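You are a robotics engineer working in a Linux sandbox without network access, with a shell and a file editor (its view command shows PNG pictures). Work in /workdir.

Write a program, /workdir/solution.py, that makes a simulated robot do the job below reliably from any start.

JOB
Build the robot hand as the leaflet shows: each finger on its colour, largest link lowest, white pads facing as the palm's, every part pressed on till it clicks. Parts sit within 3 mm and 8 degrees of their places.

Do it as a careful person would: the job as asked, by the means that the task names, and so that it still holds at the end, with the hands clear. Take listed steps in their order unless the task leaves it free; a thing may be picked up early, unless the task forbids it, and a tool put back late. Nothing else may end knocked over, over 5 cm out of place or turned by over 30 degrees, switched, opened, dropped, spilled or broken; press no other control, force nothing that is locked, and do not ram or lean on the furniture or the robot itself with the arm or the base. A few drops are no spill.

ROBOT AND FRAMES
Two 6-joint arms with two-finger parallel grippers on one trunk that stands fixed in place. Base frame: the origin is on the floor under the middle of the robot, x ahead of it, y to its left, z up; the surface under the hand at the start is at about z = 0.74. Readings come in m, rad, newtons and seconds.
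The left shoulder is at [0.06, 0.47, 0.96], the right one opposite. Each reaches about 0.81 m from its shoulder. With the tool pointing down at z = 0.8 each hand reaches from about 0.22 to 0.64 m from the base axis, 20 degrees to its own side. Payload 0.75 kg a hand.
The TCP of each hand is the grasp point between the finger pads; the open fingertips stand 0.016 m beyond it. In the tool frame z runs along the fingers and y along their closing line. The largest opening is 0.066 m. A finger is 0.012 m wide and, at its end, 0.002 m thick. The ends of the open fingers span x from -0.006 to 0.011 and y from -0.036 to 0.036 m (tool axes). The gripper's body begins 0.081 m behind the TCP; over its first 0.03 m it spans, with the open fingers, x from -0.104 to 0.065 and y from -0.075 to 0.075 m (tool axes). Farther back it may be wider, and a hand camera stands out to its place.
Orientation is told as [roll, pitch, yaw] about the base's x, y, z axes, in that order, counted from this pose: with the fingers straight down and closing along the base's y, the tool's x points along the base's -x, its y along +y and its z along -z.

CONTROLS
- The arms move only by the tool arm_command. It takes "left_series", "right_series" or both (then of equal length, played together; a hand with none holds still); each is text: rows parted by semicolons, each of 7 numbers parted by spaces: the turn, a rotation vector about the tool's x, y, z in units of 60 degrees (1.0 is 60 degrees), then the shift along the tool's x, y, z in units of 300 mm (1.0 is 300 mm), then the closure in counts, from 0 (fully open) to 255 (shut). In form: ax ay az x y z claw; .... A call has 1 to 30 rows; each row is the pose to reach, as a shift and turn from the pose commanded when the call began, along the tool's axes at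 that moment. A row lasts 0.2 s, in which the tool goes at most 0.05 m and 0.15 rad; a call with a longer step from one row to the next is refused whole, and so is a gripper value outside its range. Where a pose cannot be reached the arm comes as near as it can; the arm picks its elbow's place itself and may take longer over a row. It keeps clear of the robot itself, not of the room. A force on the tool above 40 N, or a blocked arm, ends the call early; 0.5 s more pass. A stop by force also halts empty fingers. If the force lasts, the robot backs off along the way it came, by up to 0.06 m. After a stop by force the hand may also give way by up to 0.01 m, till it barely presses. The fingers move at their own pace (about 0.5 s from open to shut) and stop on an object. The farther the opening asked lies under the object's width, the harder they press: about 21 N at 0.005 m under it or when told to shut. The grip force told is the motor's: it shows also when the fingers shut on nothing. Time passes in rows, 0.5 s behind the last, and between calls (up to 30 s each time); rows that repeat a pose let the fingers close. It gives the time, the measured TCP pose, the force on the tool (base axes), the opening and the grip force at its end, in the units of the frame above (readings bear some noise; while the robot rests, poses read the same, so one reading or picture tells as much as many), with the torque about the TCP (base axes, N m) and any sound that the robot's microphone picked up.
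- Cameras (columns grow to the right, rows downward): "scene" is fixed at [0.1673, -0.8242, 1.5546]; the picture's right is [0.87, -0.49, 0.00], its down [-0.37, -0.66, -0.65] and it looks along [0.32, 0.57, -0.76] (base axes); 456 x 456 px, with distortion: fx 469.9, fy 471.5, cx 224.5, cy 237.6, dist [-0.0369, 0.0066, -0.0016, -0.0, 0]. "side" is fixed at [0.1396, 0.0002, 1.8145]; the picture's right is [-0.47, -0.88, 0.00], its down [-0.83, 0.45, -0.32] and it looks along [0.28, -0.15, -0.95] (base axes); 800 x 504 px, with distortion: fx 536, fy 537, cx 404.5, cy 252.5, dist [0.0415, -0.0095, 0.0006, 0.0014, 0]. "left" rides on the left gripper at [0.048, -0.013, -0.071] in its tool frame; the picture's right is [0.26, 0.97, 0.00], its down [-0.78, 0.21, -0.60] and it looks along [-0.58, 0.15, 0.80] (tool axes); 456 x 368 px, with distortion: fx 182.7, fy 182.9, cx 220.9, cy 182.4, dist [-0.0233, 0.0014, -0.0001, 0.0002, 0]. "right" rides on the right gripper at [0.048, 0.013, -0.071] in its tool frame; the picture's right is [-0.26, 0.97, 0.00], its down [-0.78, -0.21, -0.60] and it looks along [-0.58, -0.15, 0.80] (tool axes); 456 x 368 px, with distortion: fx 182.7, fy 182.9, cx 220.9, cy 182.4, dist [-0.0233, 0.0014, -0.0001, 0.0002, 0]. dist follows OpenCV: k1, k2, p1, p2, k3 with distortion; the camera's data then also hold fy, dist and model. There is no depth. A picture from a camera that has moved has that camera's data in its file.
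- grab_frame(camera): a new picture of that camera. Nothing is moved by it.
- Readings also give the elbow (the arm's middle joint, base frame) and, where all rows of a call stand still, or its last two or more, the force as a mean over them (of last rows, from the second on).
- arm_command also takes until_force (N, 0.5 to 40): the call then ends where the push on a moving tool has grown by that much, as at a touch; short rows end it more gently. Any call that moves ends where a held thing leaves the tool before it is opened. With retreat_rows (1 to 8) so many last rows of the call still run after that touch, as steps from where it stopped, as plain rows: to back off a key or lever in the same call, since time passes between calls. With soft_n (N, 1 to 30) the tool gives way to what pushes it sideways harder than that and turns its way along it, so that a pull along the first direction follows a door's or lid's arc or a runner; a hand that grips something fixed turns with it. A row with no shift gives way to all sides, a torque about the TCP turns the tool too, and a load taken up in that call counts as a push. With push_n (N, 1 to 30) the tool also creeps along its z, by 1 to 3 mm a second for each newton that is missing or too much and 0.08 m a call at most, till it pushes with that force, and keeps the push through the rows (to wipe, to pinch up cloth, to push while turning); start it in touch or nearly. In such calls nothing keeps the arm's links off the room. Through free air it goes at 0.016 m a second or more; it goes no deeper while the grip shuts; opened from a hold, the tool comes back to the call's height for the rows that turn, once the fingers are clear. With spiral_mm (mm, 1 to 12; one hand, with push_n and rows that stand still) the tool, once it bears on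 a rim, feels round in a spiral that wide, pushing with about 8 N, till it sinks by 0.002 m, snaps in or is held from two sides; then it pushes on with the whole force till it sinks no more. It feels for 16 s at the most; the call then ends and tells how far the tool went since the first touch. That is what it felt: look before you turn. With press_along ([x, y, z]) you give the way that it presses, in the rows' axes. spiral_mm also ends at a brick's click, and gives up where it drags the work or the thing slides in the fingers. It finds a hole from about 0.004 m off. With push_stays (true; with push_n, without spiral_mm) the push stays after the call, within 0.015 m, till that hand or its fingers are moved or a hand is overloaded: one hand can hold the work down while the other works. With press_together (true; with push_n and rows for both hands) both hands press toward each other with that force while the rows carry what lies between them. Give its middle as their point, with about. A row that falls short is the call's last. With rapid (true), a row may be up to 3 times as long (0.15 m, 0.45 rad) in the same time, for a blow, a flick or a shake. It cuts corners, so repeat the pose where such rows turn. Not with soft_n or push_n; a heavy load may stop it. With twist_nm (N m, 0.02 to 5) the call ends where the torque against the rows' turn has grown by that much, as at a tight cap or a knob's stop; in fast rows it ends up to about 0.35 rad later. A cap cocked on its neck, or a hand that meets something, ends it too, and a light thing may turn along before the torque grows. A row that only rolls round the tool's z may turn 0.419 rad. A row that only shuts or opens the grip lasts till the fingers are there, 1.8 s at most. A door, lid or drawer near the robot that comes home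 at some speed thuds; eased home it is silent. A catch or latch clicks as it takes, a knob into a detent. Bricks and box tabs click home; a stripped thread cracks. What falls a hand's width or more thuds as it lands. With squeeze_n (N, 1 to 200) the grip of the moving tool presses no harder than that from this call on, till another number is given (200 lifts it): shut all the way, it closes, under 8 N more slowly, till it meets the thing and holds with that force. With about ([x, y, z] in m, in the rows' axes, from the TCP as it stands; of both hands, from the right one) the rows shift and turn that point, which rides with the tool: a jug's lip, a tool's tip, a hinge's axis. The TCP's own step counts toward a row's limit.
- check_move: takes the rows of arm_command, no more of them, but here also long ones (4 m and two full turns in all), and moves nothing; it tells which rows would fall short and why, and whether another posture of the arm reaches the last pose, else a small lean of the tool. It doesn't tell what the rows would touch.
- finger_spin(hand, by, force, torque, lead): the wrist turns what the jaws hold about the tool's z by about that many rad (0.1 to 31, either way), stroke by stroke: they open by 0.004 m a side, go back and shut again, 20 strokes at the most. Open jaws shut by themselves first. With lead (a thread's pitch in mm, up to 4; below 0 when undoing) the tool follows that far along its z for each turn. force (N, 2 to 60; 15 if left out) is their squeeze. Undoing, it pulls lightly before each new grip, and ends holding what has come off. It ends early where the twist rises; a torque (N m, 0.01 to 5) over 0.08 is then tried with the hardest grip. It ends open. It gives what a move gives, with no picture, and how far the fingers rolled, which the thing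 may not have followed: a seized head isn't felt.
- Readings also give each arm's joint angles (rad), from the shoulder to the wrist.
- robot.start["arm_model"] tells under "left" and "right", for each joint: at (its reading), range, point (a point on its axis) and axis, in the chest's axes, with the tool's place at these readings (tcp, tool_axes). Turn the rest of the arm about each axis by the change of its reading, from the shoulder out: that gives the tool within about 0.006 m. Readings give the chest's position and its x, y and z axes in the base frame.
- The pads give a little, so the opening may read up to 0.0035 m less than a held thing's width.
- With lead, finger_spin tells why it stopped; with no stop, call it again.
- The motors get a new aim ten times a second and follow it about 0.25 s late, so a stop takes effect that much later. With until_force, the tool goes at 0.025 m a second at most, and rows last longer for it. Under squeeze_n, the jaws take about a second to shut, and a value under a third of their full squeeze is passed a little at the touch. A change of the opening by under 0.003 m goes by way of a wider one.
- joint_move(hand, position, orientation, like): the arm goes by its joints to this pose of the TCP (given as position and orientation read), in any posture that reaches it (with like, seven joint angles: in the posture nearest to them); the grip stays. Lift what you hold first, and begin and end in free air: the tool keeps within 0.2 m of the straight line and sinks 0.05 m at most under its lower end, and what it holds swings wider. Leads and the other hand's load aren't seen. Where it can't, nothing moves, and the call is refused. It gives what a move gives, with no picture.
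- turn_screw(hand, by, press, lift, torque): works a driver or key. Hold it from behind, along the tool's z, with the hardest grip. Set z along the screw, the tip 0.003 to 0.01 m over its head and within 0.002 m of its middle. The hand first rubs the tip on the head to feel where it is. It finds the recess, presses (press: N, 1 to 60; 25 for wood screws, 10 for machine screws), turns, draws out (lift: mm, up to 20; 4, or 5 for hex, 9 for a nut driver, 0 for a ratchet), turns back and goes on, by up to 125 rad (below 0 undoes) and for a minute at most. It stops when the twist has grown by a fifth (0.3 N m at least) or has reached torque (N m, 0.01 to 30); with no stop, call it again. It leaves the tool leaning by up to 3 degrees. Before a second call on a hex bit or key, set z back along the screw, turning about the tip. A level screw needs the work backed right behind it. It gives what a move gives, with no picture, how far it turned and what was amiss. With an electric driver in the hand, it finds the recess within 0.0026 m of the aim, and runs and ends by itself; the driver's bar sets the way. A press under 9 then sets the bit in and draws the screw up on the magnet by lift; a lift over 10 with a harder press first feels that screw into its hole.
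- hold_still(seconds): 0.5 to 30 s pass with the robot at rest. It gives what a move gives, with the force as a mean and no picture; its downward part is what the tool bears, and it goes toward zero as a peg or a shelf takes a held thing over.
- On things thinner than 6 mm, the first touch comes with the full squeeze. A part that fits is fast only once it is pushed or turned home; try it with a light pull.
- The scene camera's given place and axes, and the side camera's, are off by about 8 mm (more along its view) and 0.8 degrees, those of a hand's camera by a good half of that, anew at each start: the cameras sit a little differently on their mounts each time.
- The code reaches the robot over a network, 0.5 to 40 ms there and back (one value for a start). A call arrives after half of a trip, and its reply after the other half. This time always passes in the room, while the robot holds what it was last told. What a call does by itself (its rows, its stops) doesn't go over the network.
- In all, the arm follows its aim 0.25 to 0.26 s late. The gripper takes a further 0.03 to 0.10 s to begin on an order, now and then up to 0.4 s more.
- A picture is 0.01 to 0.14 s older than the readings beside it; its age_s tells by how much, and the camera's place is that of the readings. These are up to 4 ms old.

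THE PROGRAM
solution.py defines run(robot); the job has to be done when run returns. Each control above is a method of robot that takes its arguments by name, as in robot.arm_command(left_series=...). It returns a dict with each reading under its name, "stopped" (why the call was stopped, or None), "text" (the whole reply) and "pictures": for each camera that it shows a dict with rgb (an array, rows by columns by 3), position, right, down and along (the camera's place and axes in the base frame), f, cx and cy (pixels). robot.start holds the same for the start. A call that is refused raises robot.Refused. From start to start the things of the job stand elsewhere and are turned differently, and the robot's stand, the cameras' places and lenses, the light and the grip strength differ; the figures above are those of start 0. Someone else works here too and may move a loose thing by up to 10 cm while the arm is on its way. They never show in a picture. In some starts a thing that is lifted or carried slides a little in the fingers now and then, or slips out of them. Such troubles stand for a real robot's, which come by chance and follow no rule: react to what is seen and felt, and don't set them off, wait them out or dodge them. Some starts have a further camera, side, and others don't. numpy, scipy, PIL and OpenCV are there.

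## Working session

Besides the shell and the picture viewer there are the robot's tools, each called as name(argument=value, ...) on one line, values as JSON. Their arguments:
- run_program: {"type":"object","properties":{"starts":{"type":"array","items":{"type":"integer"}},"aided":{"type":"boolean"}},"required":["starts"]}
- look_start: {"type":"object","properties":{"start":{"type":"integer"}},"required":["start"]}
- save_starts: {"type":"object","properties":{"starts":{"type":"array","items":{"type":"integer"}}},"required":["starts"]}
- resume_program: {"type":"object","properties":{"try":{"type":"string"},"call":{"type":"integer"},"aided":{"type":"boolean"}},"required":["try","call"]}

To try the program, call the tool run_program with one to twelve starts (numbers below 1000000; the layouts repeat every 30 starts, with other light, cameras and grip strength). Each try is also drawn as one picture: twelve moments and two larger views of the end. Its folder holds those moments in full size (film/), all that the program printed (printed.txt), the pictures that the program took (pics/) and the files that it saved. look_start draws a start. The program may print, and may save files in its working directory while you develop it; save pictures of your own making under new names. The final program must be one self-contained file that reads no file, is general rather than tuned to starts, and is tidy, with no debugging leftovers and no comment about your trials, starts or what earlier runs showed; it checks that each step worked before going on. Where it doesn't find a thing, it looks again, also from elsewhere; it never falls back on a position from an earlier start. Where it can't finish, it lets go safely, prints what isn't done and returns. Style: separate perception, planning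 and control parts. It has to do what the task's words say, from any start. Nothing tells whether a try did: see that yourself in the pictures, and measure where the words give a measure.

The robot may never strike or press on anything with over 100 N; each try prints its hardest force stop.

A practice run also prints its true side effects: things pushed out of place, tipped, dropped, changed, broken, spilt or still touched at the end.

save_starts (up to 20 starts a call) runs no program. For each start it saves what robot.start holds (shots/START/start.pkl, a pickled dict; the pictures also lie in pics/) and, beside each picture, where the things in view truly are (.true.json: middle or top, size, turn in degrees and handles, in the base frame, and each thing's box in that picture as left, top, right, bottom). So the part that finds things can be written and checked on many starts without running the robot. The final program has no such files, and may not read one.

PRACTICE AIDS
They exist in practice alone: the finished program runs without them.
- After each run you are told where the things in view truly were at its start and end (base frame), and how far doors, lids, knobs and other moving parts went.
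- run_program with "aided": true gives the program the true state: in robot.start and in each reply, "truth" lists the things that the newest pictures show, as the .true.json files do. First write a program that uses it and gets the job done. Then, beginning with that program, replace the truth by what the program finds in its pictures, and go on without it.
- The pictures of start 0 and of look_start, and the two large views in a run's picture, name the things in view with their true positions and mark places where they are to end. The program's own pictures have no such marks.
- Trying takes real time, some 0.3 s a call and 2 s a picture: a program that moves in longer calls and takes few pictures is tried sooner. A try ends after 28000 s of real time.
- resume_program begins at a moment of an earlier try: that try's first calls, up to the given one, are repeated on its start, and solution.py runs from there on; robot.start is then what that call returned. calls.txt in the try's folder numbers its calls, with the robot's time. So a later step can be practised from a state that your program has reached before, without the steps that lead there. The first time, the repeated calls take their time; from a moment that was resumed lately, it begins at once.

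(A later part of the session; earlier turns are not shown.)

```bash
cd /workdir; cat src/60_job.py
```

```text
# ======================================================================================================================
# The job
# ======================================================================================================================

PARKED = {side: backward(side, frame((0.33, y, 1.06), DOWN)) for side, y in zip(SIDES, (0.5, -0.5))}
STEPS_PER_LAYER, PROBES, SEARCHES, SHIFTS_PER_PART = 48, 5, 3, 4
RIM = PEG - 0.0005      # how high over its seat a part bears on the top of the peg
SURE_VOTES = 16
STRAIGHT, TOLERANCE = 0.0018, 0.003     # how far beside its place a fingertip is left, and how far it may be


class Impasse(Exception):
    """The job cannot be finished."""


class Job:
    def __init__(self, robot):
        self.arms = {side: Arm(robot, side) for side in SIDES}
        self.bench = None
        self.sightings = []
        self.setbacks = collections.Counter()
        self.jostled = False    # whether a finger may lean for having been pushed or caught

    # ---- Getting about -----------------------------------------------------------------------------------------------

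    def obstacles(self):
        return Obstacles(self.bench.bodies() if self.bench else [(unseen_shape(), np.eye(4))])

    def travel(self, arm, posture):
        load, arm.bias = (arm.part.shape, arm.held) if arm.part else None, arm.bias / 3
        arm.follow(route(arm.side, arm.joints, posture, max(arm.gap, arm.opening), self.obstacles(), load))

    def is_parked(self, arm):
        return np.abs(arm.joints - PARKED[arm.side]).max() < 0.2

    def park(self, arm):
        if not self.is_parked(arm):
            self.travel(arm, PARKED[arm.side])

    def go(self, arm, posture):
        """Takes the arm to a posture, with the other arm out of its way."""
        for other in self.arms.values():
            if other is not arm:
                self.park(other)
        self.travel(arm, posture)

    # ---- Looking -----------------------------------------------------------------------------------------------------

    def look_at(self, target, distances, slope=25 * DEGREE, bearing=None):
        """Brings a camera to see the target, at about this slope from the upright. Gives the arm, or None."""
        options = []
        for arm in self.arms.values():
            postures, eyes = viewpoints(arm.side, target, distances)
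            sights = unit(eyes - target)
            costs = (strain(postures) + 0.3 * np.abs(postures - arm.joints).max(1) + 0.3 * self.is_parked(arm)
                     + 2 * np.abs(np.arccos(sights[:, 2]) - slope) + 3 * length(eyes - target))
            if bearing is not None:
                costs -= 4 * np.abs(sights @ bearing)
            options += zip(costs, itertools.repeat(arm), postures, eyes)
        obstacles = self.obstacles()
        screens = [body for body in self.bench.bodies() if length(body[1][:3, 3] - target) > 0.04] if self.bench else []
        screens.append((trunk_shape(), np.eye(4)))
        for _, arm, posture, eye in sorted(options, key=lambda option: option[0])[:250]:
            hidden = cast(screens, eye, unit(target - eye)[None])[0][0] < length(target - eye) - 0.02
            if not hidden and obstacles.room(arm.side, posture, OPEN_GAP) > 0.025:
                arm.opening = OPEN_GAP
                self.go(arm, posture)
                return arm
        return None

    def observe(self, arm):
        view = arm.view()
        return view, self.bench.observe(view, arm.bodies)

    def shoot_palm(self, arm, shots):
        """Takes a picture for the survey. Gives the palm's pose if it shows the palm."""
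        picture = arm.picture()
        if arm.mount_share < 0.97:
            mount, share = find_eye(picture, arm.side, arm.gap)
            if share > arm.mount_share:
                arm.eye, arm.mount, arm.mount_share = mount, mount, share
        view = View(picture, arm.tool @ arm.eye)
        palm = find_palm(view, arm.jaws)
        shots.append((arm, arm.reading, view, palm is not None))
        if palm is not None:
            self.sightings.append(Sighting(arm.side, arm.reading, inverse(view.camera) @ palm, palm_shape().centre))
        return palm

    def circle_palm(self):
        """Finds the palm, and looks at it from many sides with both hands. Gives the shots."""
        shots = []
        for y, x in itertools.product((-0.05, 0.15, -0.25, 0.35, -0.45), (0.42, 0.32)):
            arm = self.look_at(np.array([x, y, TABLE + 0.06]), (0.3, 0.38))
            palm = self.shoot_palm(arm, shots) if arm else None
            if palm is not None:
                break
        else:
            raise Impasse("the palm is not to be seen")
        obstacles = self.obstacles()
        for arm in sorted(self.arms.values(), key=self.is_parked):
            postures, _ = viewpoints(arm.side, apply(palm, palm_shape().centre), (0.24, 0.32))
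            postures = postures[[obstacles.room(arm.side, posture, OPEN_GAP) > 0.025 for posture in postures]]
            for posture in spread_out(postures, 8):
                self.go(arm, posture)
                self.shoot_palm(arm, shots)
        return shots

    def survey(self):
        """Finds the cameras' mounts, the palm, the joints' zero errors, the leaflet and the parts. Gives the bench."""
        def posed(arm, reading, view, _):
            tool = forward(arm.side, reading + arm.errors)
            view.camera = tool @ arm.eye
            return view, [(jaws_shape(round(OPEN_GAP * 1000)), tool)]

        for arm in self.arms.values():
            arm.synchronise()
        shots = self.circle_palm()
        palm, middle = self.calibrate(), palm_shape().centre
        for arm, reading, *rest in [shot for shot in shots if not shot[3]]:
            view, hand = posed(arm, reading, *rest)
            motion, share = find_assembly(view, [(palm_shape(), palm)], hand, apply(palm, middle), 0.012)
            if share > 0.6 and view.inside(view.project(apply(palm, middle))):
                self.sightings.append(Sighting(arm.side, reading, inverse(view.camera) @ motion @ palm, middle))
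        palm = self.calibrate()
        for aside in (-0.25, 0.25, 0, None):
            views = [posed(*shot) for shot in shots]
            masks = [(view, view.open_mask(hand + [(palm_shape(), palm)])) for view, hand in views]
            leaflet = find_leaflet(masks, palm)
            if leaflet is not None or aside is None:
                break
            arm = self.look_at(palm[:3, 3] + (0.2, aside, 0), (0.34, 0.42), 45 * DEGREE)
            if arm:
                self.shoot_palm(arm, shots)
        self.bench = Bench(palm, leaflet)
        for view, hand in views:
            self.bench.observe(view, hand)
        self.search(lambda: not self.bench.lacking(), palm[:3, 3])
        note_bench(self, "survey")
        return self.bench

    def calibrate(self):
        errors, eyes, palm = calibrate(self.sightings, {side: arm.mount for side, arm in self.arms.items()})
        for side, arm in self.arms.items():
            arm.errors, arm.eye = errors[side], eyes[side]
        if self.bench:
            self.bench.move_palm(palm)
        note_calibration(self, palm)
        return palm

    def search(self, found, near):
        """Looks at the places on the table that have not been sighted, the nearest first, till found() holds."""
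        bench = self.bench
        while not found() and not bench.sighted.all():
            cell = np.where(bench.sighted, np.inf, length(bench.cells - near)).argmin()
            bench.sighted[cell], place = True, bench.cells[cell]
            covered = min(shape.clearance(apply(inverse(pose), [place]))[0] for shape, pose in bench.fixtures) < 0.01
            arm = None if covered else self.look_at(place, (0.26, 0.34))
            if arm:
                self.observe(arm)

    def study(self, part):
        """Looks at a part slantwise from two sides, to tell for sure what it is and how it rests."""
        looks, bearing = [], part.pose[:3, 1 if part.upright else 2]
        for _ in range(2):
            arm = self.look_at(part.centre, (0.15, 0.19, 0.25), 45 * DEGREE, bearing)
            if arm is None:
                break
            view, mask = self.observe(arm)
            if part not in self.bench.loose:
                return
            looks.append((view, mask, [arm.jaws] + self.bench.bodies(but=part)))
            bearing = unit(np.cross(Z, view.eye - part.centre))
        if looks:
            identify(looks, part)
        part.doubtful, part.studied = False, True
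        note("studied", str(part), 1000 * part.centre, part.upright, part.votes)

    def look_in_hand(self, arm, view, others):
        """Finds how the part sits in the jaws now."""
        pose, share = find_in_hand(view, *arm.bodies, others, not arm.grasp.square)
        note_in_hand(arm, pose, share)
        if share > 0.4:
            arm.held = inverse(arm.tool) @ pose
        arm.grasp = grasp_in_hand(arm.grasp, arm.part.kind, arm.held)

    def look_at_seat(self, arm, seat):
        """Finds how the part sits in the jaws, and where its seat is: by all that is built, then by its support."""
        bench, view = self.bench, arm.view()
        offset, share = find_assembly(view, bench.assembly, arm.bodies, seat[:3, 3])
        note("assembly", share, 1000 * (offset @ seat - seat)[:3, 3], np.degrees(turn_of(offset[:3, :3])))
        if share > 0.7:
            point = apply(inverse(bench.palm), seat[:3, 3])
            self.sightings.append(Sighting(arm.side, arm.reading, inverse(view.camera) @ offset @ bench.palm, point))
        bodies = moved(bench.assembly, offset)
        self.look_in_hand(arm, view, bodies)
        below = [i for i, part in enumerate(bench.seated, 1) if length((part.pose - seat)[:2, 3]) < 0.02]
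        if below:
            lean, share = best_fit(view, [bodies.pop(below[-1])], arm.bodies + bodies, shifts(0.005), 0.6,
                                   shift=(0.003, 0.003, 0.0003), turn=(0.025, 0.025, 0.015), reach=6, pivot=seat[:3, 3])
            note("support", share, 1000 * (lean @ offset @ seat - offset @ seat)[:3, 3])
            offset = lean @ offset if share > 0.6 else offset
        return frame(apply(offset, seat[:3, 3]), turned(Z * turn_of(offset[:3, :3])[2]) @ seat[:3, :3])

    def inspect(self):
        """Looks at the hand slantwise from several sides. Gives, by colour, how far each finger's top is off."""
        bench, looks = self.bench, []
        fingers = {colour: [part.body for part in bench.finger(colour)] for colour in COLOURS if bench.finger(colour)}
        for bearing in (X + 1.3 * Y, X, X - 1.6 * Y):
            arm = self.look_at(apply(bench.palm, (0.025, 0, 0.15)), (0.2, 0.25, 0.3), 55 * DEGREE, unit(bearing))
            if arm:
                looks.append(list(find_leans(arm.view(), bench.assembly[0], list(fingers.values()), arm.bodies)))
        if len(looks) < 2:
            raise Mishap("the hand cannot be looked at from two sides")
        note_leans(fingers, looks)
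        return {colour: joint_shift(its_looks) for colour, its_looks in zip(fingers, zip(*looks))}

    # ---- Handling a part ---------------------------------------------------------------------------------------------

    def plan(self, part, colour, later=None, held=None, keep=None, firmness=0):
        """The part's next step, or None. The grasp to keep is favoured; the others cost more by the firmness."""
        def surcharge(grasp):
            change = -0.6 if grasp is keep else firmness
            return self.setbacks[grasp.way] + 0.2 * self.is_parked(self.arms[grasp.side]) + change

        return plan(self.bench, part, seat_of(self.bench.palm, colour, part.kind), surcharge, held, later)

    def approach(self, part, colour, step, later):
        """Hovers over the part and plans anew from what the camera shows, till the plan holds. Gives it, or None."""
        name = str(part)
        for changes in range(5):
            arm = self.arms[step.grasp.side]
            posture = backward(arm.side, hovering(step.source @ step.grasp.tool))
            arm.opening = OPEN_GAP if self.obstacles().room(arm.side, posture, OPEN_GAP) > 0.008 else step.grasp.gap
            self.go(arm, posture)
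            part.weight *= 0.3
            view, mask = self.observe(arm)
            if part not in self.bench.loose or str(part) != name:
                return None
            share = examine(view, mask, part, [arm.jaws] + self.bench.bodies(but=part))
            unsure = part.upright and part.kind is not FINGERTIP and part.votes[1:].max() > -SURE_VOTES
            if part.doubtful or not part.studied and (unsure or share < 0.5):
                note("doubt", name, part.doubtful, unsure, share)
                self.study(part)
                return None
            if share < 0.3:
                self.setbacks[step.grasp.way] += 1
            else:
                part.weight = max(part.weight, 20 * share)
            step = self.plan(part, colour, later, keep=step.grasp, firmness=changes ** 2)
            if step is None:
                return None
            off = inverse(arm.tool) @ hovering(step.source @ step.grasp.tool)
            near = step.grasp.side == arm.side and length(off[:3, 3]) < 0.025 and length(turn_of(off[:3, :3])) < 0.3
            if share >= 0.3 and near:
                return step
        self.setbacks[step.grasp.way] += 1
        return None

    def pick(self, arm, part, step):
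        grip = step.source @ step.grasp.tool
        note_step(self, part, step)
        top = apply(part.pose, part.shape.corners)[:, 2].max() - apply(grip, PINCH)[2]
        arm.opening = step.grasp.gap
        arm.come_down(raised(grip, max(top - 0.006, 0.015)), 0.0025)
        arm.move(grip, GENTLE, free=False)
        note_state(arm, "grip", grip, PINCH)
        if arm.miss(grip)[2] > 0.006:
            raise Mishap("the jaws came down on something")
        arm.set_jaws(0)
        if not step.grasp.width - 0.0035 < arm.gap < step.grasp.span + 0.002:
            raise Mishap("the jaws did not meet the part's width")
        self.bench.loose.remove(part)
        arm.part, arm.grasp, arm.held = part, step.grasp, inverse(arm.tool) @ step.source
        arm.held[1, 3] = inverse(step.grasp.tool)[1, 3]
        self.jostled |= arm.draw_up(raised(grip, HOVER))

    def let_go(self, arm, height):
        arm.relax()
        arm.part = None
        arm.set_jaws(arm.grasp.gap)
        arm.move(raised(arm.tool, height))

    def put_down(self, arm, spot):
        part, goal = arm.part, spot @ inverse(arm.held)
        self.bench.shunned.append(spot[:3, 3])
        arm.move(raised(goal, 0.01))
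        arm.move(raised(goal, -0.002), GENTLE, free=False)
        note_state(arm, "down", goal, arm.held[:3, 3])
        if arm.miss(goal)[2] > 0.008:
            raise Mishap("the part does not come down on the table")
        self.bench.shunned.pop()
        part.pose = resting(part.kind, spot[:3, :3], apply(arm.tool @ arm.held, part.shape.centre))
        part.doubtful, part.studied = not part.upright, False
        self.bench.loose.append(part)
        self.let_go(arm, HOVER)

    def seat(self, arm, seat, seen):
        """Feels for the peg round the place where the seat was seen, till the part clicks on. Whether it did."""
        part, grasp, tried, rim = arm.part, arm.grasp, [], None
        for _ in range(PROBES):
            goal, foot = seen @ inverse(arm.held), arm.held[:3, 3]
            if rim is not None:
                ray = unit(arm.tool[:3, :3] @ (arm.eye[:3, 3] - foot))
                rise = np.clip(apply(rim, foot)[2] - seen[2, 3] - RIM, -0.004, 0.004)
                aim = next_aim(seen[:3, 3] + rise * ray / max(ray[2], 0.7), [apply(tool, foot) for tool in tried])
                goal = frame(aim - seen[:3, 3]) @ goal
                note("retry", 1000 * rise, 1000 * (aim - seen[:3, 3]))
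            if arm.press_on(goal):
                part.pose = seat
                self.bench.seated.append(part)
                self.let_go(arm, PEEP)
                return True
            rim = arm.tool
            tried.append(goal)
            arm.move(raised(goal, 0.022))
            seen = self.look_at_seat(arm, seat)
            if not arm.grasp.square or has_slid(grasp, arm.grasp):
                break
        arm.move(raised(arm.tool, PEEP))
        return False

    def deliver(self, arm, colour, step, later=None):
        """Brings the held part to the step's target; to another, if it has slid, won't click or the spot is taken."""
        part = arm.part
        for _ in range(6):
            if step is None:
                break
            goal = step.target @ inverse(arm.held)
            self.go(arm, backward(arm.side, raised(goal, PEEP) if step.final else hovering(goal)))
            if step.final:
                seen = self.look_at_seat(arm, step.target)
                if not has_slid(step.grasp, arm.grasp):
                    if self.seat(arm, step.target, seen):
                        return
                    self.bench.misses.update([arm.side, arm.grasp.way])
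                    arm.grasp.square, self.jostled = False, True
            else:
                view = arm.view()
                self.look_in_hand(arm, view, self.bench.bodies())
                self.bench.observe(view, arm.bodies)
                if not has_slid(step.grasp, arm.grasp) and self.obstacles().clearance(part.shape, step.target) > 0.015:
                    return self.put_down(arm, step.target)
            step = self.plan(part, colour, later, held=arm.grasp)
            note("replanned", step and (step.final, step.cost))
        raise Mishap("there is no place for the held part")

    def carry(self, part, colour, step, later=None):
        """Takes the part one step further."""
        step = self.approach(part, colour, step, later)
        if step:
            arm = self.arms[step.grasp.side]
            try:
                self.pick(arm, part, step)
            except Mishap:
                self.setbacks[step.grasp.way] += 1
                part.doubtful = True
                raise
            self.deliver(arm, colour, step, later)

    def straighten(self, colour, shift):
        """Takes a finger whose top is off by this much, brings it upright and presses it down."""
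        bench, top = self.bench, self.bench.finger(colour)[-1]
        finger = [part.body for part in bench.finger(colour)]
        rest = [body for body in bench.assembly if not any(body[1] is pose for _, pose in finger)]
        finger = moved(finger, leaning(finger, shift))
        others = Obstacles(rest + finger[:-1] + bench.bodies()[len(bench.assembly):])
        stances = Stances(square_grasps(top.kind), alike(top.kind, frame(shift) @ top.pose), others, PEEP)
        step = best_step(stances.charged(lambda grasp: self.setbacks[grasp.way]), stances)
        if step is None:
            return
        arm, grip = self.arms[step.grasp.side], step.source @ step.grasp.tool
        note_step(self, top, step)
        self.setbacks[step.grasp.way] += 0.5
        arm.grasp, arm.opening = step.grasp, step.grasp.gap
        self.go(arm, backward(arm.side, raised(grip, PEEP)))
        offset, _ = find_assembly(arm.view(), rest + finger, arm.bodies, top.centre)
        note("assembly", 1000 * (apply(offset, top.centre) - top.centre), 1000 * shift)
        grip = frame(apply(offset, top.centre) - top.centre) @ grip
        arm.come_down(grip, 0.0012)
        across = grip[:3, 1]
        goal = frame(across * (across @ (grip - arm.tool)[:3, 3]) - shift) @ arm.tool
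        note_state(arm, "round", grip, PINCH)
        arm.set_jaws(0)
        if arm.gap > step.grasp.width - 0.0035:
            arm.press_at(goal)
        self.let_go(arm, PEEP)

    def recover(self):
        """After a mishap: frees the arms, and stands down the part that one may still hold."""
        for arm in self.arms.values():
            if arm.part and arm.gap < arm.grasp.width - 0.008:
                self.bench.lost_at[str(arm.part)], arm.part = arm.tool[:3, 3], None
            if arm.part is None and arm.opening == 0:
                arm.opening = min(arm.gap + 2 * JAW_SPARE, OPEN_GAP) if arm.gap > 0.015 else OPEN_GAP / 2
            if not self.is_parked(arm):
                arm.set_jaws(arm.opening)
                arm.lift(0.04)
                arm.synchronise()
        if self.bench:
            self.bench.tumbled = True
        for arm in self.arms.values():
            if arm.part:
                arm.grasp = dataclasses.replace(arm.grasp, square=False)
                colour = self.bench.fingers_for(arm.part)[0]
                self.deliver(arm, colour, self.plan(arm.part, colour, held=arm.grasp))

    def attempt(self, task, *arguments):
        """Does a task; after a mishap, brings the arms back into a state from which work can go on."""
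        for action in [functools.partial(task, *arguments)] + [self.recover] * 4:
            try:
                return action()
            except Mishap as mishap:
                note("MISHAP", mishap)
                last = mishap
        raise Impasse(last)

    def insist(self, task):
        """Attempts a task till it gives a result."""
        for _ in range(3):
            result = self.attempt(task)
            if result is not None:
                return result
        raise Impasse(f"the arms are hindered when they are to {task.__name__} the hand")

    # ---- The order of work -------------------------------------------------------------------------------------------

    def keep_track(self):
        """Looks for one part that has gone missing, or at one that is in doubt. Whether there was none."""
        for kind, colour in self.bench.lacking():
            if not self.setbacks[name_of(kind, colour)]:
                self.look_for(kind, colour)
                return False
        for part in self.bench.wanted():
            if part.doubtful:
                self.study(part)
                return False
        return True

    def make_room(self):
        """Moves away one part that the growing fingers would put out of reach. Whether there was none."""
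        bench = self.bench
        for part in sorted(bench.wanted(), key=lambda part: -part.weight):
            if length(part.centre - bench.palm[:3, 3]) > 0.3 or self.setbacks[part] >= SHIFTS_PER_PART:
                continue
            later, now = obstacles_at_turn_of(bench, part), Obstacles(bench.bodies(but=part))
            cost = taking_cost(part, later, square_grasps(part.kind))
            if cost > 2.5 and cost >= taking_cost(part, now, square_grasps(part.kind)) + 1:
                note("room", str(part), 1000 * part.centre, float(cost), float(part.weight))
                self.setbacks[part] += 1
                colour = bench.fingers_for(part)[0]
                step = self.plan(part, colour, later)
                if step:
                    self.carry(part, colour, step, later)
                    return False
                if not part.studied:
                    self.study(part)
                    return False
        return True

    def clear_round(self, part):
        """Moves away the nearest loose part that can be taken, if one is near. Whether one was."""
        bench = self.bench
        for other in sorted(bench.wanted(), key=lambda other: length(other.centre - part.centre)):
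            if other is not part and length(other.centre - part.centre) < 0.14:
                colour, later = bench.fingers_for(other)[0], Obstacles(bench.bodies(but=other))
                step = self.plan(other, colour, later)
                if step:
                    self.carry(other, colour, step, later)
                    return True
        return False

    def advance(self, kind):
        """Does the next thing for this layer."""
        bench = self.bench
        for colour in bench.open_seats(kind):
            steps = [(self.plan(part, colour), part) for part in bench.candidates(kind, colour)]
            steps = [(step, part) for step, part in steps if step]
            if steps:
                step, part = min(steps, key=lambda pair: pair[0].cost)
                return self.carry(part, colour, step)
            if not bench.candidates(kind, colour):
                return self.look_for(kind, colour)
        stuck = [part for part in bench.wanted() if part.kind is kind]
        for part in stuck:
            if not part.studied:
                return self.study(part)
        if not any(self.clear_round(part) for part in stuck):
            min(stuck, key=lambda part: part.weight).hopeless = True

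    def look_for(self, kind, colour):
        """Searches the table for a part that is missing; then has a closer look at all that might be it."""
        bench, name = self.bench, name_of(kind, colour)
        if self.setbacks[name] >= SEARCHES:
            raise Impasse(f"no {name} is to be found within reach")
        bench.sighted[:], bench.tumbled = False, True
        self.search(lambda: not bench.lacks(kind, colour), bench.lost_at.get(name, bench.palm[:3, 3]))
        self.setbacks[name] += bench.lacks(kind, colour)
        for part in sorted(bench.loose, key=lambda part: part.weight):
            alike_in_colour = part.colour == (WHITE if kind is FINGERTIP else colour)
            if alike_in_colour and part in bench.loose and bench.lacks(kind, colour):
                part.hopeless = False
                self.study(part)

    def build_layer(self, kind):
        for _ in range(STEPS_PER_LAYER):
            if self.bench.open_seats(kind) and self.attempt(self.keep_track) and self.attempt(self.make_room):
                self.attempt(self.advance, kind)
            if self.jostled and kind is not KNUCKLE:
                self.true_up()
        if self.bench.open_seats(kind):
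            raise Impasse(f"not every {kind.name} would go on")
        self.calibrate()
        note_bench(self, kind.name)

    def true_up(self):
        """Checks the hand, and straightens the fingers that lean. Gives the colours of those that are still off."""
        self.jostled = False
        for rounds_left in (4, 3, 2, 1, 0):
            leans = self.insist(self.inspect)
            off = [colour for colour in leans if length(leans[colour]) > (STRAIGHT if rounds_left else TOLERANCE)]
            if not off or not rounds_left:
                return off
            for colour in off:
                self.attempt(self.straighten, colour, leans[colour])

    def build(self):
        self.insist(self.survey)
        for kind in LAYERS:
            self.build_layer(kind)
        off = self.true_up()
        if off:
            raise Impasse(f"not every finger stands upright ({', '.join(COLOURS[colour] for colour in off)})")

    def finish(self):
        """Leaves the hands empty and clear of the work."""
        for arm in sorted(self.arms.values(), key=lambda arm: arm.part is None):
            if arm.part:
                with contextlib.suppress(Mishap):
                    arm.lower_to_touch()
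                with contextlib.suppress(Mishap):
                    self.let_go(arm, HOVER)
            for _ in range(2):
                with contextlib.suppress(Mishap, Impasse):
                    self.attempt(self.park, arm)

    def undone(self):
        """The parts that are not on the hand."""
        return [f"{COLOURS[colour]} {kind.name}" for kind in LAYERS
                for colour in (self.bench.open_seats(kind) if self.bench else COLOURS)]


def run(robot):
    job = Job(robot)
    try:
        job.build()
        print("The hand is built.")
    except Impasse as impasse:
        print(f"Not done: {impasse}. Parts that are not on the hand: {', '.join(job.undone()) or 'none'}.")
    finally:
        job.finish()
```

```bash
cd /workdir; cat src/35_bench.py; cat runs/032_start520/printed.txt; cat runs/032_start520/calls.txt | cut -c1-110 | awk '{print}' | head -300 | cut -c1-70 | paste - - - | tail -100
```

```text
# ---- What is known of the bench --------------------------------------------------------------------------------------

WELL_SEEN = 3


class Bench:
    """The palm, the leaflet, and the parts: those that are loose and those that are seated."""

    def __init__(self, palm, leaflet):
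        self.palm, self.leaflet = palm, leaflet
        self.loose, self.seated = [], []
        self.tumbled = False
        self.lost_at = {}       # by name, where a part was last known before it went missing
        self.shunned = []       # places where a part could not be put down
        self.misses = collections.Counter()     # by arm and by way of holding, how often a part would not click on
        cells = np.mgrid[TABLE_FROM[0] + 0.06:TABLE_TO[0] - 0.05:0.05, TABLE_FROM[1] + 0.03:0.3:0.05, 0.02:1]
        self.cells = apply(palm, cells.reshape(3, -1).T)
        self.sighted = np.zeros(len(self.cells), bool)

    @property
    def assembly(self):
        return [(palm_shape(), self.palm)] + [part.body for part in self.seated]

    @property
    def fixtures(self):
        return self.assembly + ([] if self.leaflet is None else [(leaflet_shape(), self.leaflet)])

    def bodies(self, but=None):
        return self.fixtures + [part.body for part in self.loose if part is not but]

    def move_palm(self, palm):
        for part in self.seated:
            part.pose = palm @ inverse(self.palm) @ part.pose
        self.palm = palm

    def on_table(self, points, margin=0.0):
        local = apply(inverse(self.palm), points)[..., :2]
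        return ((local > TABLE_FROM + margin) & (local < TABLE_TO - margin)).all(-1)

    def candidates(self, kind, colour):
        """The loose parts that could go on this seat, the best seen first."""
        parts = [part for part in self.loose
                 if part.kind is kind and part.colour in (colour, WHITE) and not part.hopeless]
        return sorted(parts, key=lambda part: -part.weight)[:len(self.open_seats(kind)) if kind is FINGERTIP else 1]

    def finger(self, colour):
        """The parts that are seated on this socket, from the lowest up."""
        socket = seat_of(self.palm, colour, KNUCKLE)
        return [part for part in self.seated if length((part.pose - socket)[:2, 3]) < 0.015]

    def open_seats(self, kind):
        """The colours of the fingers that still lack this kind of part, in the order in which they are built."""
        return [colour for colour in (YELLOW, BLUE, GREEN, RED) if len(self.finger(colour)) <= LAYERS.index(kind)]

    def fingers_for(self, part):
        return [colour for colour in self.open_seats(part.kind) if part.colour in (colour, WHITE)]

    def wanted(self):
        """The loose parts that have a seat waiting."""
        return [part for part in self.loose
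                if any(part in self.candidates(part.kind, colour) for colour in self.fingers_for(part))]

    def lacks(self, kind, colour):
        """Whether too few parts for this open seat, and for those like it, have been seen well."""
        needed = len(self.open_seats(kind)) if kind is FINGERTIP else 1
        return sum(part.weight > WELL_SEEN for part in self.candidates(kind, colour)) < needed

    def lacking(self):
        return [(kind, colour) for kind in LAYERS for colour in self.open_seats(kind) if self.lacks(kind, colour)]

    def observe(self, view, hand):
        """Brings the loose parts up to date with a view; hand is the bodies at the camera. Gives the open mask."""
        mask = view.open_mask(hand + self.fixtures + [(trunk_shape(), np.eye(4))])
        places = [(colour, point) for colour, point in seeds(view, mask) if self.on_table(point) and in_reach(point)]
        due = [part for part in self.loose
               if length(part.centre - view.eye) < 0.33 and free_share(view, mask, part) > 0.95]
        places += [(part.colour, part.centre) for part in due
                   if all(colour != part.colour or length(point - part.centre) > 0.015 for colour, point in places)]
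        found = find_parts(view, mask, places, 0.36 if self.tumbled else 0)
        for known in due:
            sight = known.centre - view.eye
            covered = cast([part.body for part in found], view.eye, unit(sight)[None])[0][0] < length(sight) - 0.03
            if not covered and all(length((part.centre - known.centre)[:2]) > 0.025 for part in found):
                known.weight /= 2
                if known.weight < 0.3 or is_gone(view, mask, known):
                    note("gone", str(known), 1000 * known.centre, known.weight)
                    self.loose.remove(known)
                    self.lost_at[str(known)] = known.centre
        for part in found:
            self.merge(part, 0.018 + 0.03 * length(part.centre - view.eye))
        self.sighted |= (sample(mask, view.project(self.cells)[None])[0] > 0.9) & (length(self.cells - view.eye) < 0.42)
        return mask

    def merge(self, part, reach):
        def apart(other):
            return length((part.centre - other.centre)[:2]) - 0.01 * (str(other) == str(part))

        part.doubtful = self.tumbled
        known = min(self.loose, key=apart, default=None)
        if known is None or apart(known) > reach:
            self.loose.append(part)
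            return
        better, turn = part.weight > min(0.8 * known.weight, 12), heading(part.pose[:3, 0] @ known.pose[:3, :3])
        quarters = round(turn / (np.pi / 2))
        if (str(known) == str(part) and known.upright and part.upright and apart(known) < 0.008
                and (part.kind is FINGERTIP or abs(turn - quarters * np.pi / 2) < 25 * DEGREE)):
            votes = known.votes + np.roll(part.votes, quarters)
            if better:
                known.pose, known.weight = quarter_turned(part.pose, -quarters), part.weight
            best = votes.argmax()
            known.pose, known.votes = quarter_turned(known.pose, best), np.roll(votes - votes[best], -best)
        elif known.studied and known.colour == part.colour and length((part.centre - known.centre)[:2]) < 0.012:
            known.weight = max(known.weight, part.weight)
        elif better:
            vars(known).update(vars(part))
Not done: not every knuckle would go on. Parts that are not on the hand: blue knuckle, green knuckle, red knuckle, yellow long link, blue long link, green long link, red long link, yellow short link, blue short link, green short link, red short link, yellow fingertip, blue fingertip, green fingertip, red fingertip.
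1 0.8 s joint_move	2 1.6 s joint_move	3 5.2 s arm_command
4 7.4 s arm_command	5 7.4 s grab_frame	6 9.2 s arm_command
7 9.3 s grab_frame	8 14.0 s arm_command	9 14.0 s grab_frame
10 18.4 s arm_command	11 21.9 s arm_command	12 22.0 s grab_frame
13 25.6 s arm_command	14 25.6 s grab_frame	15 31.9 s arm_command
16 31.9 s grab_frame	17 35.2 s arm_command	18 35.3 s grab_frame
19 39.0 s arm_command	20 39.1 s grab_frame	21 43.6 s arm_command
22 43.6 s grab_frame	23 48.7 s arm_command	24 48.7 s grab_frame
25 55.2 s arm_command	26 60.3 s arm_command	27 60.3 s grab_frame
28 67.3 s arm_command	29 67.4 s grab_frame	30 72.4 s arm_command
31 77.1 s arm_command	32 77.2 s grab_frame	33 81.3 s arm_command
34 81.4 s grab_frame	35 87.6 s arm_command	36 87.6 s grab_frame
37 93.4 s arm_command	38 97.7 s arm_command	39 97.7 s grab_frame
40 104.0 s arm_command	41 104.0 s grab_frame	42 111.0 s arm_command
43 111.1 s grab_frame	44 145.4 s arm_command	45 149.6 s arm_command
46 152.1 s arm_command	47 152.1 s grab_frame	48 155.5 s arm_command
49 155.6 s grab_frame	50 158.6 s arm_command	51 158.6 s grab_frame
52 161.7 s arm_command	53 161.7 s grab_frame	54 164.5 s arm_command
55 164.5 s grab_frame	56 168.2 s arm_command	57 168.2 s grab_frame
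58 171.8 s arm_command	59 171.8 s grab_frame	60 173.6 s arm_command
61 173.7 s grab_frame	62 177.3 s arm_command	63 177.4 s grab_frame
64 179.6 s arm_command	65 179.6 s grab_frame	66 183.8 s arm_command
67 183.8 s grab_frame	68 187.6 s arm_command	69 187.6 s grab_frame
70 192.5 s arm_command	71 195.0 s arm_command	72 195.1 s grab_frame
73 198.5 s arm_command	74 200.5 s arm_command	75 200.5 s grab_frame
76 203.2 s arm_command	77 205.6 s arm_command	78 205.6 s grab_frame
79 208.7 s arm_command	80 210.7 s arm_command	81 210.7 s grab_frame
82 225.1 s arm_command	83 225.2 s grab_frame	84 232.9 s arm_command
85 232.9 s grab_frame	86 237.4 s arm_command	87 238.5 s arm_command
88 239.9 s arm_command	89 241.0 s arm_command	90 242.7 s arm_command
91 248.9 s arm_command	92 253.7 s arm_command	93 253.7 s grab_frame
94 258.8 s arm_command	95 260.3 s arm_command	96 261.2 s arm_command
97 262.2 s arm_command	98 263.7 s arm_command	99 272.0 s arm_command
100 272.0 s grab_frame	101 275.0 s arm_command	102 276.1 s arm_command
103 277.5 s arm_command	104 279.1 s arm_command	105 281.1 s arm_command
106 284.2 s arm_command	107 284.3 s grab_frame	108 285.8 s arm_command
109 287.0 s arm_command	110 288.1 s arm_command	111 289.9 s arm_command
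112 291.0 s arm_command	113 292.7 s arm_command	114 293.9 s arm_command
115 295.2 s arm_command	116 296.5 s arm_command	117 297.9 s arm_command
118 299.0 s arm_command	119 299.9 s arm_command	120 301.1 s arm_command
121 302.4 s arm_command	122 307.5 s arm_command	123 307.5 s grab_frame
124 313.4 s arm_command	125 313.4 s grab_frame	126 319.7 s arm_command
127 319.7 s grab_frame	128 340.6 s arm_command	129 340.6 s grab_frame
130 342.8 s arm_command	131 344.1 s arm_command	132 345.9 s arm_command
133 347.0 s arm_command	134 348.7 s arm_command	135 352.8 s arm_command
136 354.1 s arm_command	137 355.4 s arm_command	138 356.2 s joint_move
139 358.8 s arm_command	140 358.9 s grab_frame	141 369.6 s arm_command
142 369.7 s grab_frame	143 377.5 s arm_command	144 377.5 s grab_frame
145 388.6 s arm_command	146 388.6 s grab_frame	147 396.5 s arm_command
148 396.5 s grab_frame	149 403.1 s arm_command	150 403.2 s grab_frame
151 408.7 s arm_command	152 408.8 s grab_frame	153 426.6 s arm_command
154 426.6 s grab_frame	155 444.2 s arm_command	156 444.3 s grab_frame
157 447.4 s arm_command	158 447.4 s grab_frame	159 449.8 s arm_command
160 449.9 s grab_frame	161 454.5 s arm_command	162 454.5 s grab_frame
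163 468.3 s arm_command	164 468.3 s grab_frame	165 475.8 s arm_command
166 475.8 s grab_frame	167 479.3 s arm_command	168 479.4 s grab_frame
169 485.1 s arm_command	170 485.1 s grab_frame	171 488.4 s arm_command
172 488.4 s grab_frame	173 491.5 s arm_command	174 491.6 s grab_frame
175 496.8 s arm_command	176 496.8 s grab_frame	177 500.9 s arm_command
178 500.9 s grab_frame	179 504.1 s arm_command	180 504.1 s grab_frame
181 510.0 s arm_command	182 510.0 s grab_frame	183 513.6 s arm_command
184 513.6 s grab_frame	185 517.1 s arm_command	186 517.2 s grab_frame
187 522.8 s arm_command	188 522.8 s grab_frame	189 538.2 s arm_command
190 538.3 s grab_frame	191 541.5 s arm_command	192 541.6 s grab_frame
193 547.4 s arm_command	194 547.4 s grab_frame	195 550.8 s arm_command
196 550.8 s grab_frame	197 554.6 s arm_command	198 554.6 s grab_frame
199 560.3 s arm_command	200 560.3 s grab_frame	201 571.7 s arm_command
202 571.8 s grab_frame	203 574.5 s arm_command	204 574.5 s grab_frame
205 580.4 s arm_command	206 580.4 s grab_frame	207 583.7 s arm_command
208 583.8 s grab_frame	209 586.8 s arm_command	210 586.8 s grab_frame
211 592.6 s arm_command	212 592.6 s grab_frame	213 596.4 s arm_command
214 596.4 s grab_frame	215 599.7 s arm_command	216 599.7 s grab_frame
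217 605.6 s arm_command	218 605.6 s grab_frame	219 609.1 s arm_command
220 609.2 s grab_frame	221 612.0 s arm_command	222 612.1 s grab_frame
223 617.9 s arm_command	224 617.9 s grab_frame	225 621.4 s arm_command
226 621.4 s grab_frame	227 624.6 s arm_command	228 624.6 s grab_frame
229 630.3 s arm_command	230 630.4 s grab_frame	231 633.9 s arm_command
232 634.0 s grab_frame	233 637.1 s arm_command	234 637.1 s grab_frame
235 642.8 s arm_command	236 642.8 s grab_frame	237 646.3 s arm_command
238 646.4 s grab_frame	239 649.6 s arm_command	240 649.6 s grab_frame
241 655.5 s arm_command	242 655.6 s grab_frame	243 659.6 s arm_command
244 659.6 s grab_frame	245 662.6 s arm_command	246 662.6 s grab_frame
247 668.3 s arm_command	248 668.4 s grab_frame	249 671.9 s arm_command
250 672.0 s grab_frame	251 675.4 s arm_command	252 675.4 s grab_frame
253 681.1 s arm_command	254 681.1 s grab_frame	255 684.7 s arm_command
256 684.8 s grab_frame	257 688.0 s arm_command	258 688.0 s grab_frame
259 693.9 s arm_command	260 693.9 s grab_frame	261 697.4 s arm_command
262 697.4 s grab_frame	263 700.5 s arm_command	264 700.5 s grab_frame
265 706.3 s arm_command	266 706.4 s grab_frame	267 709.8 s arm_command
268 709.8 s grab_frame	269 713.6 s arm_command	270 713.6 s grab_frame
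271 719.4 s arm_command	272 719.4 s grab_frame	273 729.8 s arm_command
274 729.8 s grab_frame	275 732.9 s arm_command	276 732.9 s grab_frame
277 738.8 s arm_command	278 738.8 s grab_frame	279 742.2 s arm_command
280 742.2 s grab_frame	281 745.1 s arm_command	
```

View /workdir/runs/032_start520/film.png

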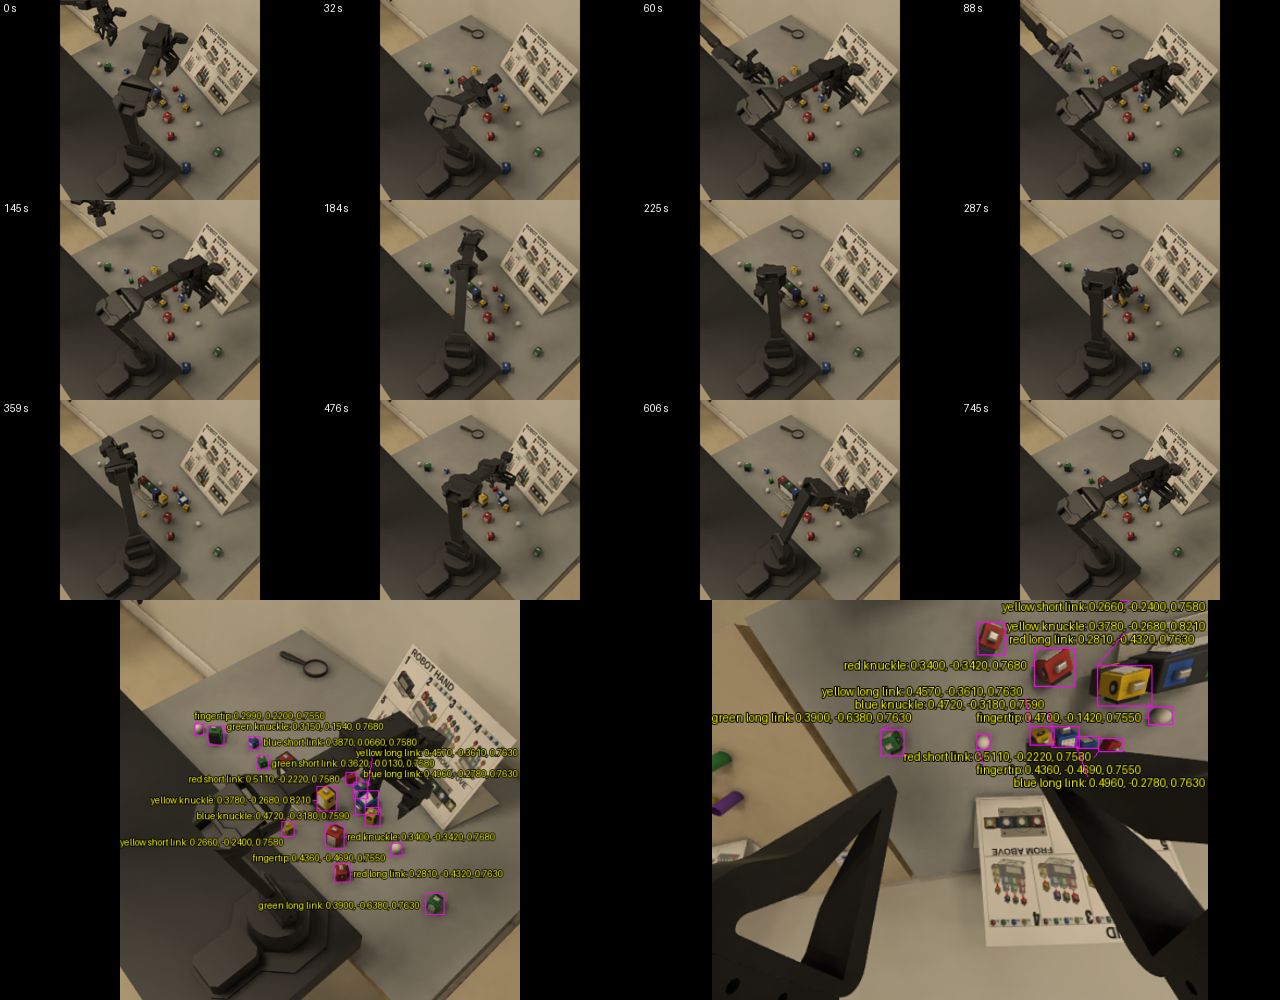

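```bash
cd /workdir; cat src/90_debug.py; cat build.py; sed -n 1,400p src/30_perception.py | grep -n "^def \|^class "; cat src/20_models.py | sed -n '/^class Part/,/^def /p'
```

```text
# ---- development logging ----
import pickle, time, traceback
np.set_printoptions(linewidth=220, suppress=True, precision=1)
_LOG = open('log.txt', 'w', buffering=1); _DATA = open('data.pkl', 'wb'); _T0 = time.time(); _S = dict(t=0, n=0, pic=0, truth={})
def note(*a):
    print('%4.0f %5.1f c%d p%d' % (time.time() - _T0, _S['t'], _S['n'], _S['pic']), *[('%.2f' % x if isinstance(x, float) else x) for x in a], file=_LOG)
def _dump(*a): pickle.dump(a, _DATA); _DATA.flush()
def note_picture(arm, picture):
    job = _S['job']; b = job.bench; _S['pic'] += 1
    pic = dict(picture); pic['rgb'] = cv2.imencode('.png', picture['rgb'])[1]
    pp = lambda L: [(p.kind.name, p.colour, p.pose, p.weight, p.votes) for p in L]
    _dump('pic', _S['pic'], arm.side, pic, arm.reading, arm.errors, arm.eye, arm.gap, arm.part and (arm.part.kind.name, arm.part.colour, arm.held),
          b and (b.palm, b.leaflet, pp(b.loose), pp(b.seated)), _S['last'].get('truth'))
def note_move(arm, n, r):
    extra = [l for l in r['text'].split('\n') if l.strip() and not l.startswith(('left_', 'right_', 'chest', 'time_s', 'left joints', 'right joints', 'stops so far'))]
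    if extra: note('  reply', extra)
    _dump('move', _S['n'], arm.side, arm.command, arm.reading, arm.trend, arm.bias, r[arm.side + '_ft_force'], r[arm.side + '_wrist_torque'], arm.gap, n, extra)
def note_goal(arm, q, free):
    _dump('goal', _S['n'], arm.side, q - arm.errors, arm.reading, free)
def note_state(arm, tag, goal, foot):
    note('  ', tag, 1000 * arm.miss(goal, foot), np.degrees(turn_of(arm.tool[:3, :3] @ goal[:3, :3].T)), 'F', arm.force)
def note_step(job, part, step):
    g = step.grasp; R = g.tool[:3, :3] @ DOWN
    note('STEP', str(part), g.side, 'final' if step.final else 'relay', 'cost %.1f' % step.cost, 'face %.0f tilt %.0f h %.0f' % (np.degrees(heading(R[:, 1])) - 90, np.degrees(np.arctan2(-R[2, 0], R[2, 2])), 1000 * apply(g.tool, PINCH)[2]), 1000 * part.centre, '' if g.square else 'ASKEW %s' % g.tool[:3, 1].round(2).tolist(), 'upright' if part.upright else 'LYING', part.votes)
def note_bench(job, tag):
    b = job.bench
    note('BENCH', tag, 'leaflet', None if b.leaflet is None else (1000 * b.leaflet[:2, 3], round(np.degrees(heading(b.leaflet[:3, 0])))), '; '.join('%s %s w%.0f' % (p, (1000 * p.centre[:2]).round(), p.weight) for p in b.loose))
def note_in_hand(arm, pose, share):
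    h = inverse(arm.tool) @ pose; c = arm.part.shape.centre
    note('in hand', float(share), 1000 * (apply(h, c) - apply(arm.held, c)), np.degrees(turn_of(h[:3, :3] @ arm.held[:3, :3].T)), 'gap %.1f' % (1000 * arm.gap))
def note_calibration(job, palm):
    r = collections.defaultdict(list)
    for s in job.sightings:
        a = job.arms[s.side]; r[s.side].append(1000 * length(apply(forward(s.side, s.reading + a.errors) @ a.eye @ s.palm, s.point) - apply(palm, s.point)))
    note('calibrated', *['%s n%d med %.1f max %.1f %s' % (k[0], len(v), np.median(v), max(v), np.degrees(job.arms[k].errors)) for k, v in r.items()], 1000 * palm[:3, 3])
def note_leans(fingers, looks):
    for colour, its in zip(fingers, zip(*looks)):
        note('lean', COLOURS[colour], 1000 * joint_shift(its)[:2], *['az%.0f %s %.0f' % (np.degrees(heading(-v)), 1000 * s[:2], e) for v, s, e in its])
def note_truth(names=('fingertip',)):
    note('truth', [(t['name'][:9], t['centre'], t['tilt']) for t in _S['last'].get('truth', []) if t['name'] in names])
def load_state(job, path):
    st = pickle.load(open(path, 'rb')); KN = {k.name: k for k in LAYERS}; b = st['bench']
    job.bench = Bench(b[0], b[1]); job.bench.loose, job.bench.seated = [[Part(KN[k], c, p, w, v) for k, c, p, w, v in L] for L in b[2:4]]
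    for k, c in st.get('add', []):
        job.bench.seated.append(Part(KN[k], WHITE if k == 'fingertip' else c, seat_of(b[0], c, KN[k])))
    for side, a in job.arms.items():
        a.errors, a.eye = st[side]; a.mount = a.eye; a.mount_share = 1; a.synchronise()
    job.calibrate = lambda: None
class _Spy:
    def __init__(s, robot): s._r = robot
    def __getattr__(s, k):
        v = getattr(s._r, k)
        if k in ('start', 'Refused'): return v
        def f(**kw):
            if _S['n'] > 900: raise RuntimeError('call cap')
            r = v(**kw); _S['n'] += 1; _S['t'] = r.get('time_s', _S['t']); _S['last'] = r
            return r
        return f
_run, _init = run, Job.__init__
def _init2(self, robot): _S['job'] = self; _init(self, robot)
Job.__init__ = _init2
def run(robot):
    try: _run(_Spy(robot))
    except Exception: note(traceback.format_exc()); print(traceback.format_exc()[-600:])
    note('END cpu %.0f' % time.process_time())
import glob,sys,re
final=len(sys.argv)>1
text=''
for f in sorted(glob.glob('/workdir/src/[0-8]*.py')): text+=open(f).read().rstrip('\n')+'\n\n\n'
text=text.rstrip('\n')+'\n'
if final:
    text=''.join(l for l in text.splitlines(True) if not re.match(r'\s*note(_\w+)?\(',l))
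else: text+=open('/workdir/src/90_debug.py').read()
open('/workdir/solution.py','w').write(text); print(len(text.splitlines()),'lines')
9:class View:
69:def sample(image, pixels, mode=cv2.INTER_LINEAR):
76:def outline(view, shape, pose):
90:def expected_steps(stuff):
110:def edge_slopes(view, lines, normals, signal, sign):
131:def match_edges(view, bodies, others, reach):
153:def fit(view, bodies, others, shift, turn, reach, axes=np.eye(3), pivot=None):
182:def best_fit(view, bodies, others, guesses, enough, **spread):
194:def shifts(distance):
199:def find_eye(picture, side, gap):
209:def socket_rows(view):
232:def find_palm(view, jaws):
250:def find_assembly(view, assembly, hand, point, distance=0.007):
256:def top_of(finger):
261:def leaning(finger, shift):
267:def find_leans(view, palm, fingers, hand):
284:def joint_shift(looks):
293:def find_leaflet(views, palm):
330:def window(eye, point, cells):
338:def to_cells(image):
342:def drawn(kind, pose, eye, points):
366:def seen(view, mask, colour, points):
379:def explained(evidence, look):
384:def likeness(evidence, look):
395:def templates(kind, rest, slope_step, range_step):
class Part:
    """A part as it was last seen."""
    kind: Kind
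    colour: int
    pose: np.ndarray
    weight: float = 0.0     # how good the best look at it was
    votes: np.ndarray = field(default_factory=lambda: np.zeros(4))      # evidence for its four quarter turns
    doubtful: bool = False  # it may rest otherwise than it seems
    studied: bool = False   # it has been looked at from two sides since it came to rest here
    hopeless: bool = False  # there is no way to take it from here

    @property
    def shape(self):
        return part_shape(self.kind, self.colour)

    @property
    def body(self):
        return self.shape, self.pose

    @property
    def centre(self):
        return apply(self.pose, self.shape.centre)

    @property
    def cloud(self):
        return apply(self.pose, self.shape.cloud)

    @property
    def upright(self):
        return self.pose[2, 2] > 0.9

    def __str__(self):
        return name_of(self.kind, self.colour)
```

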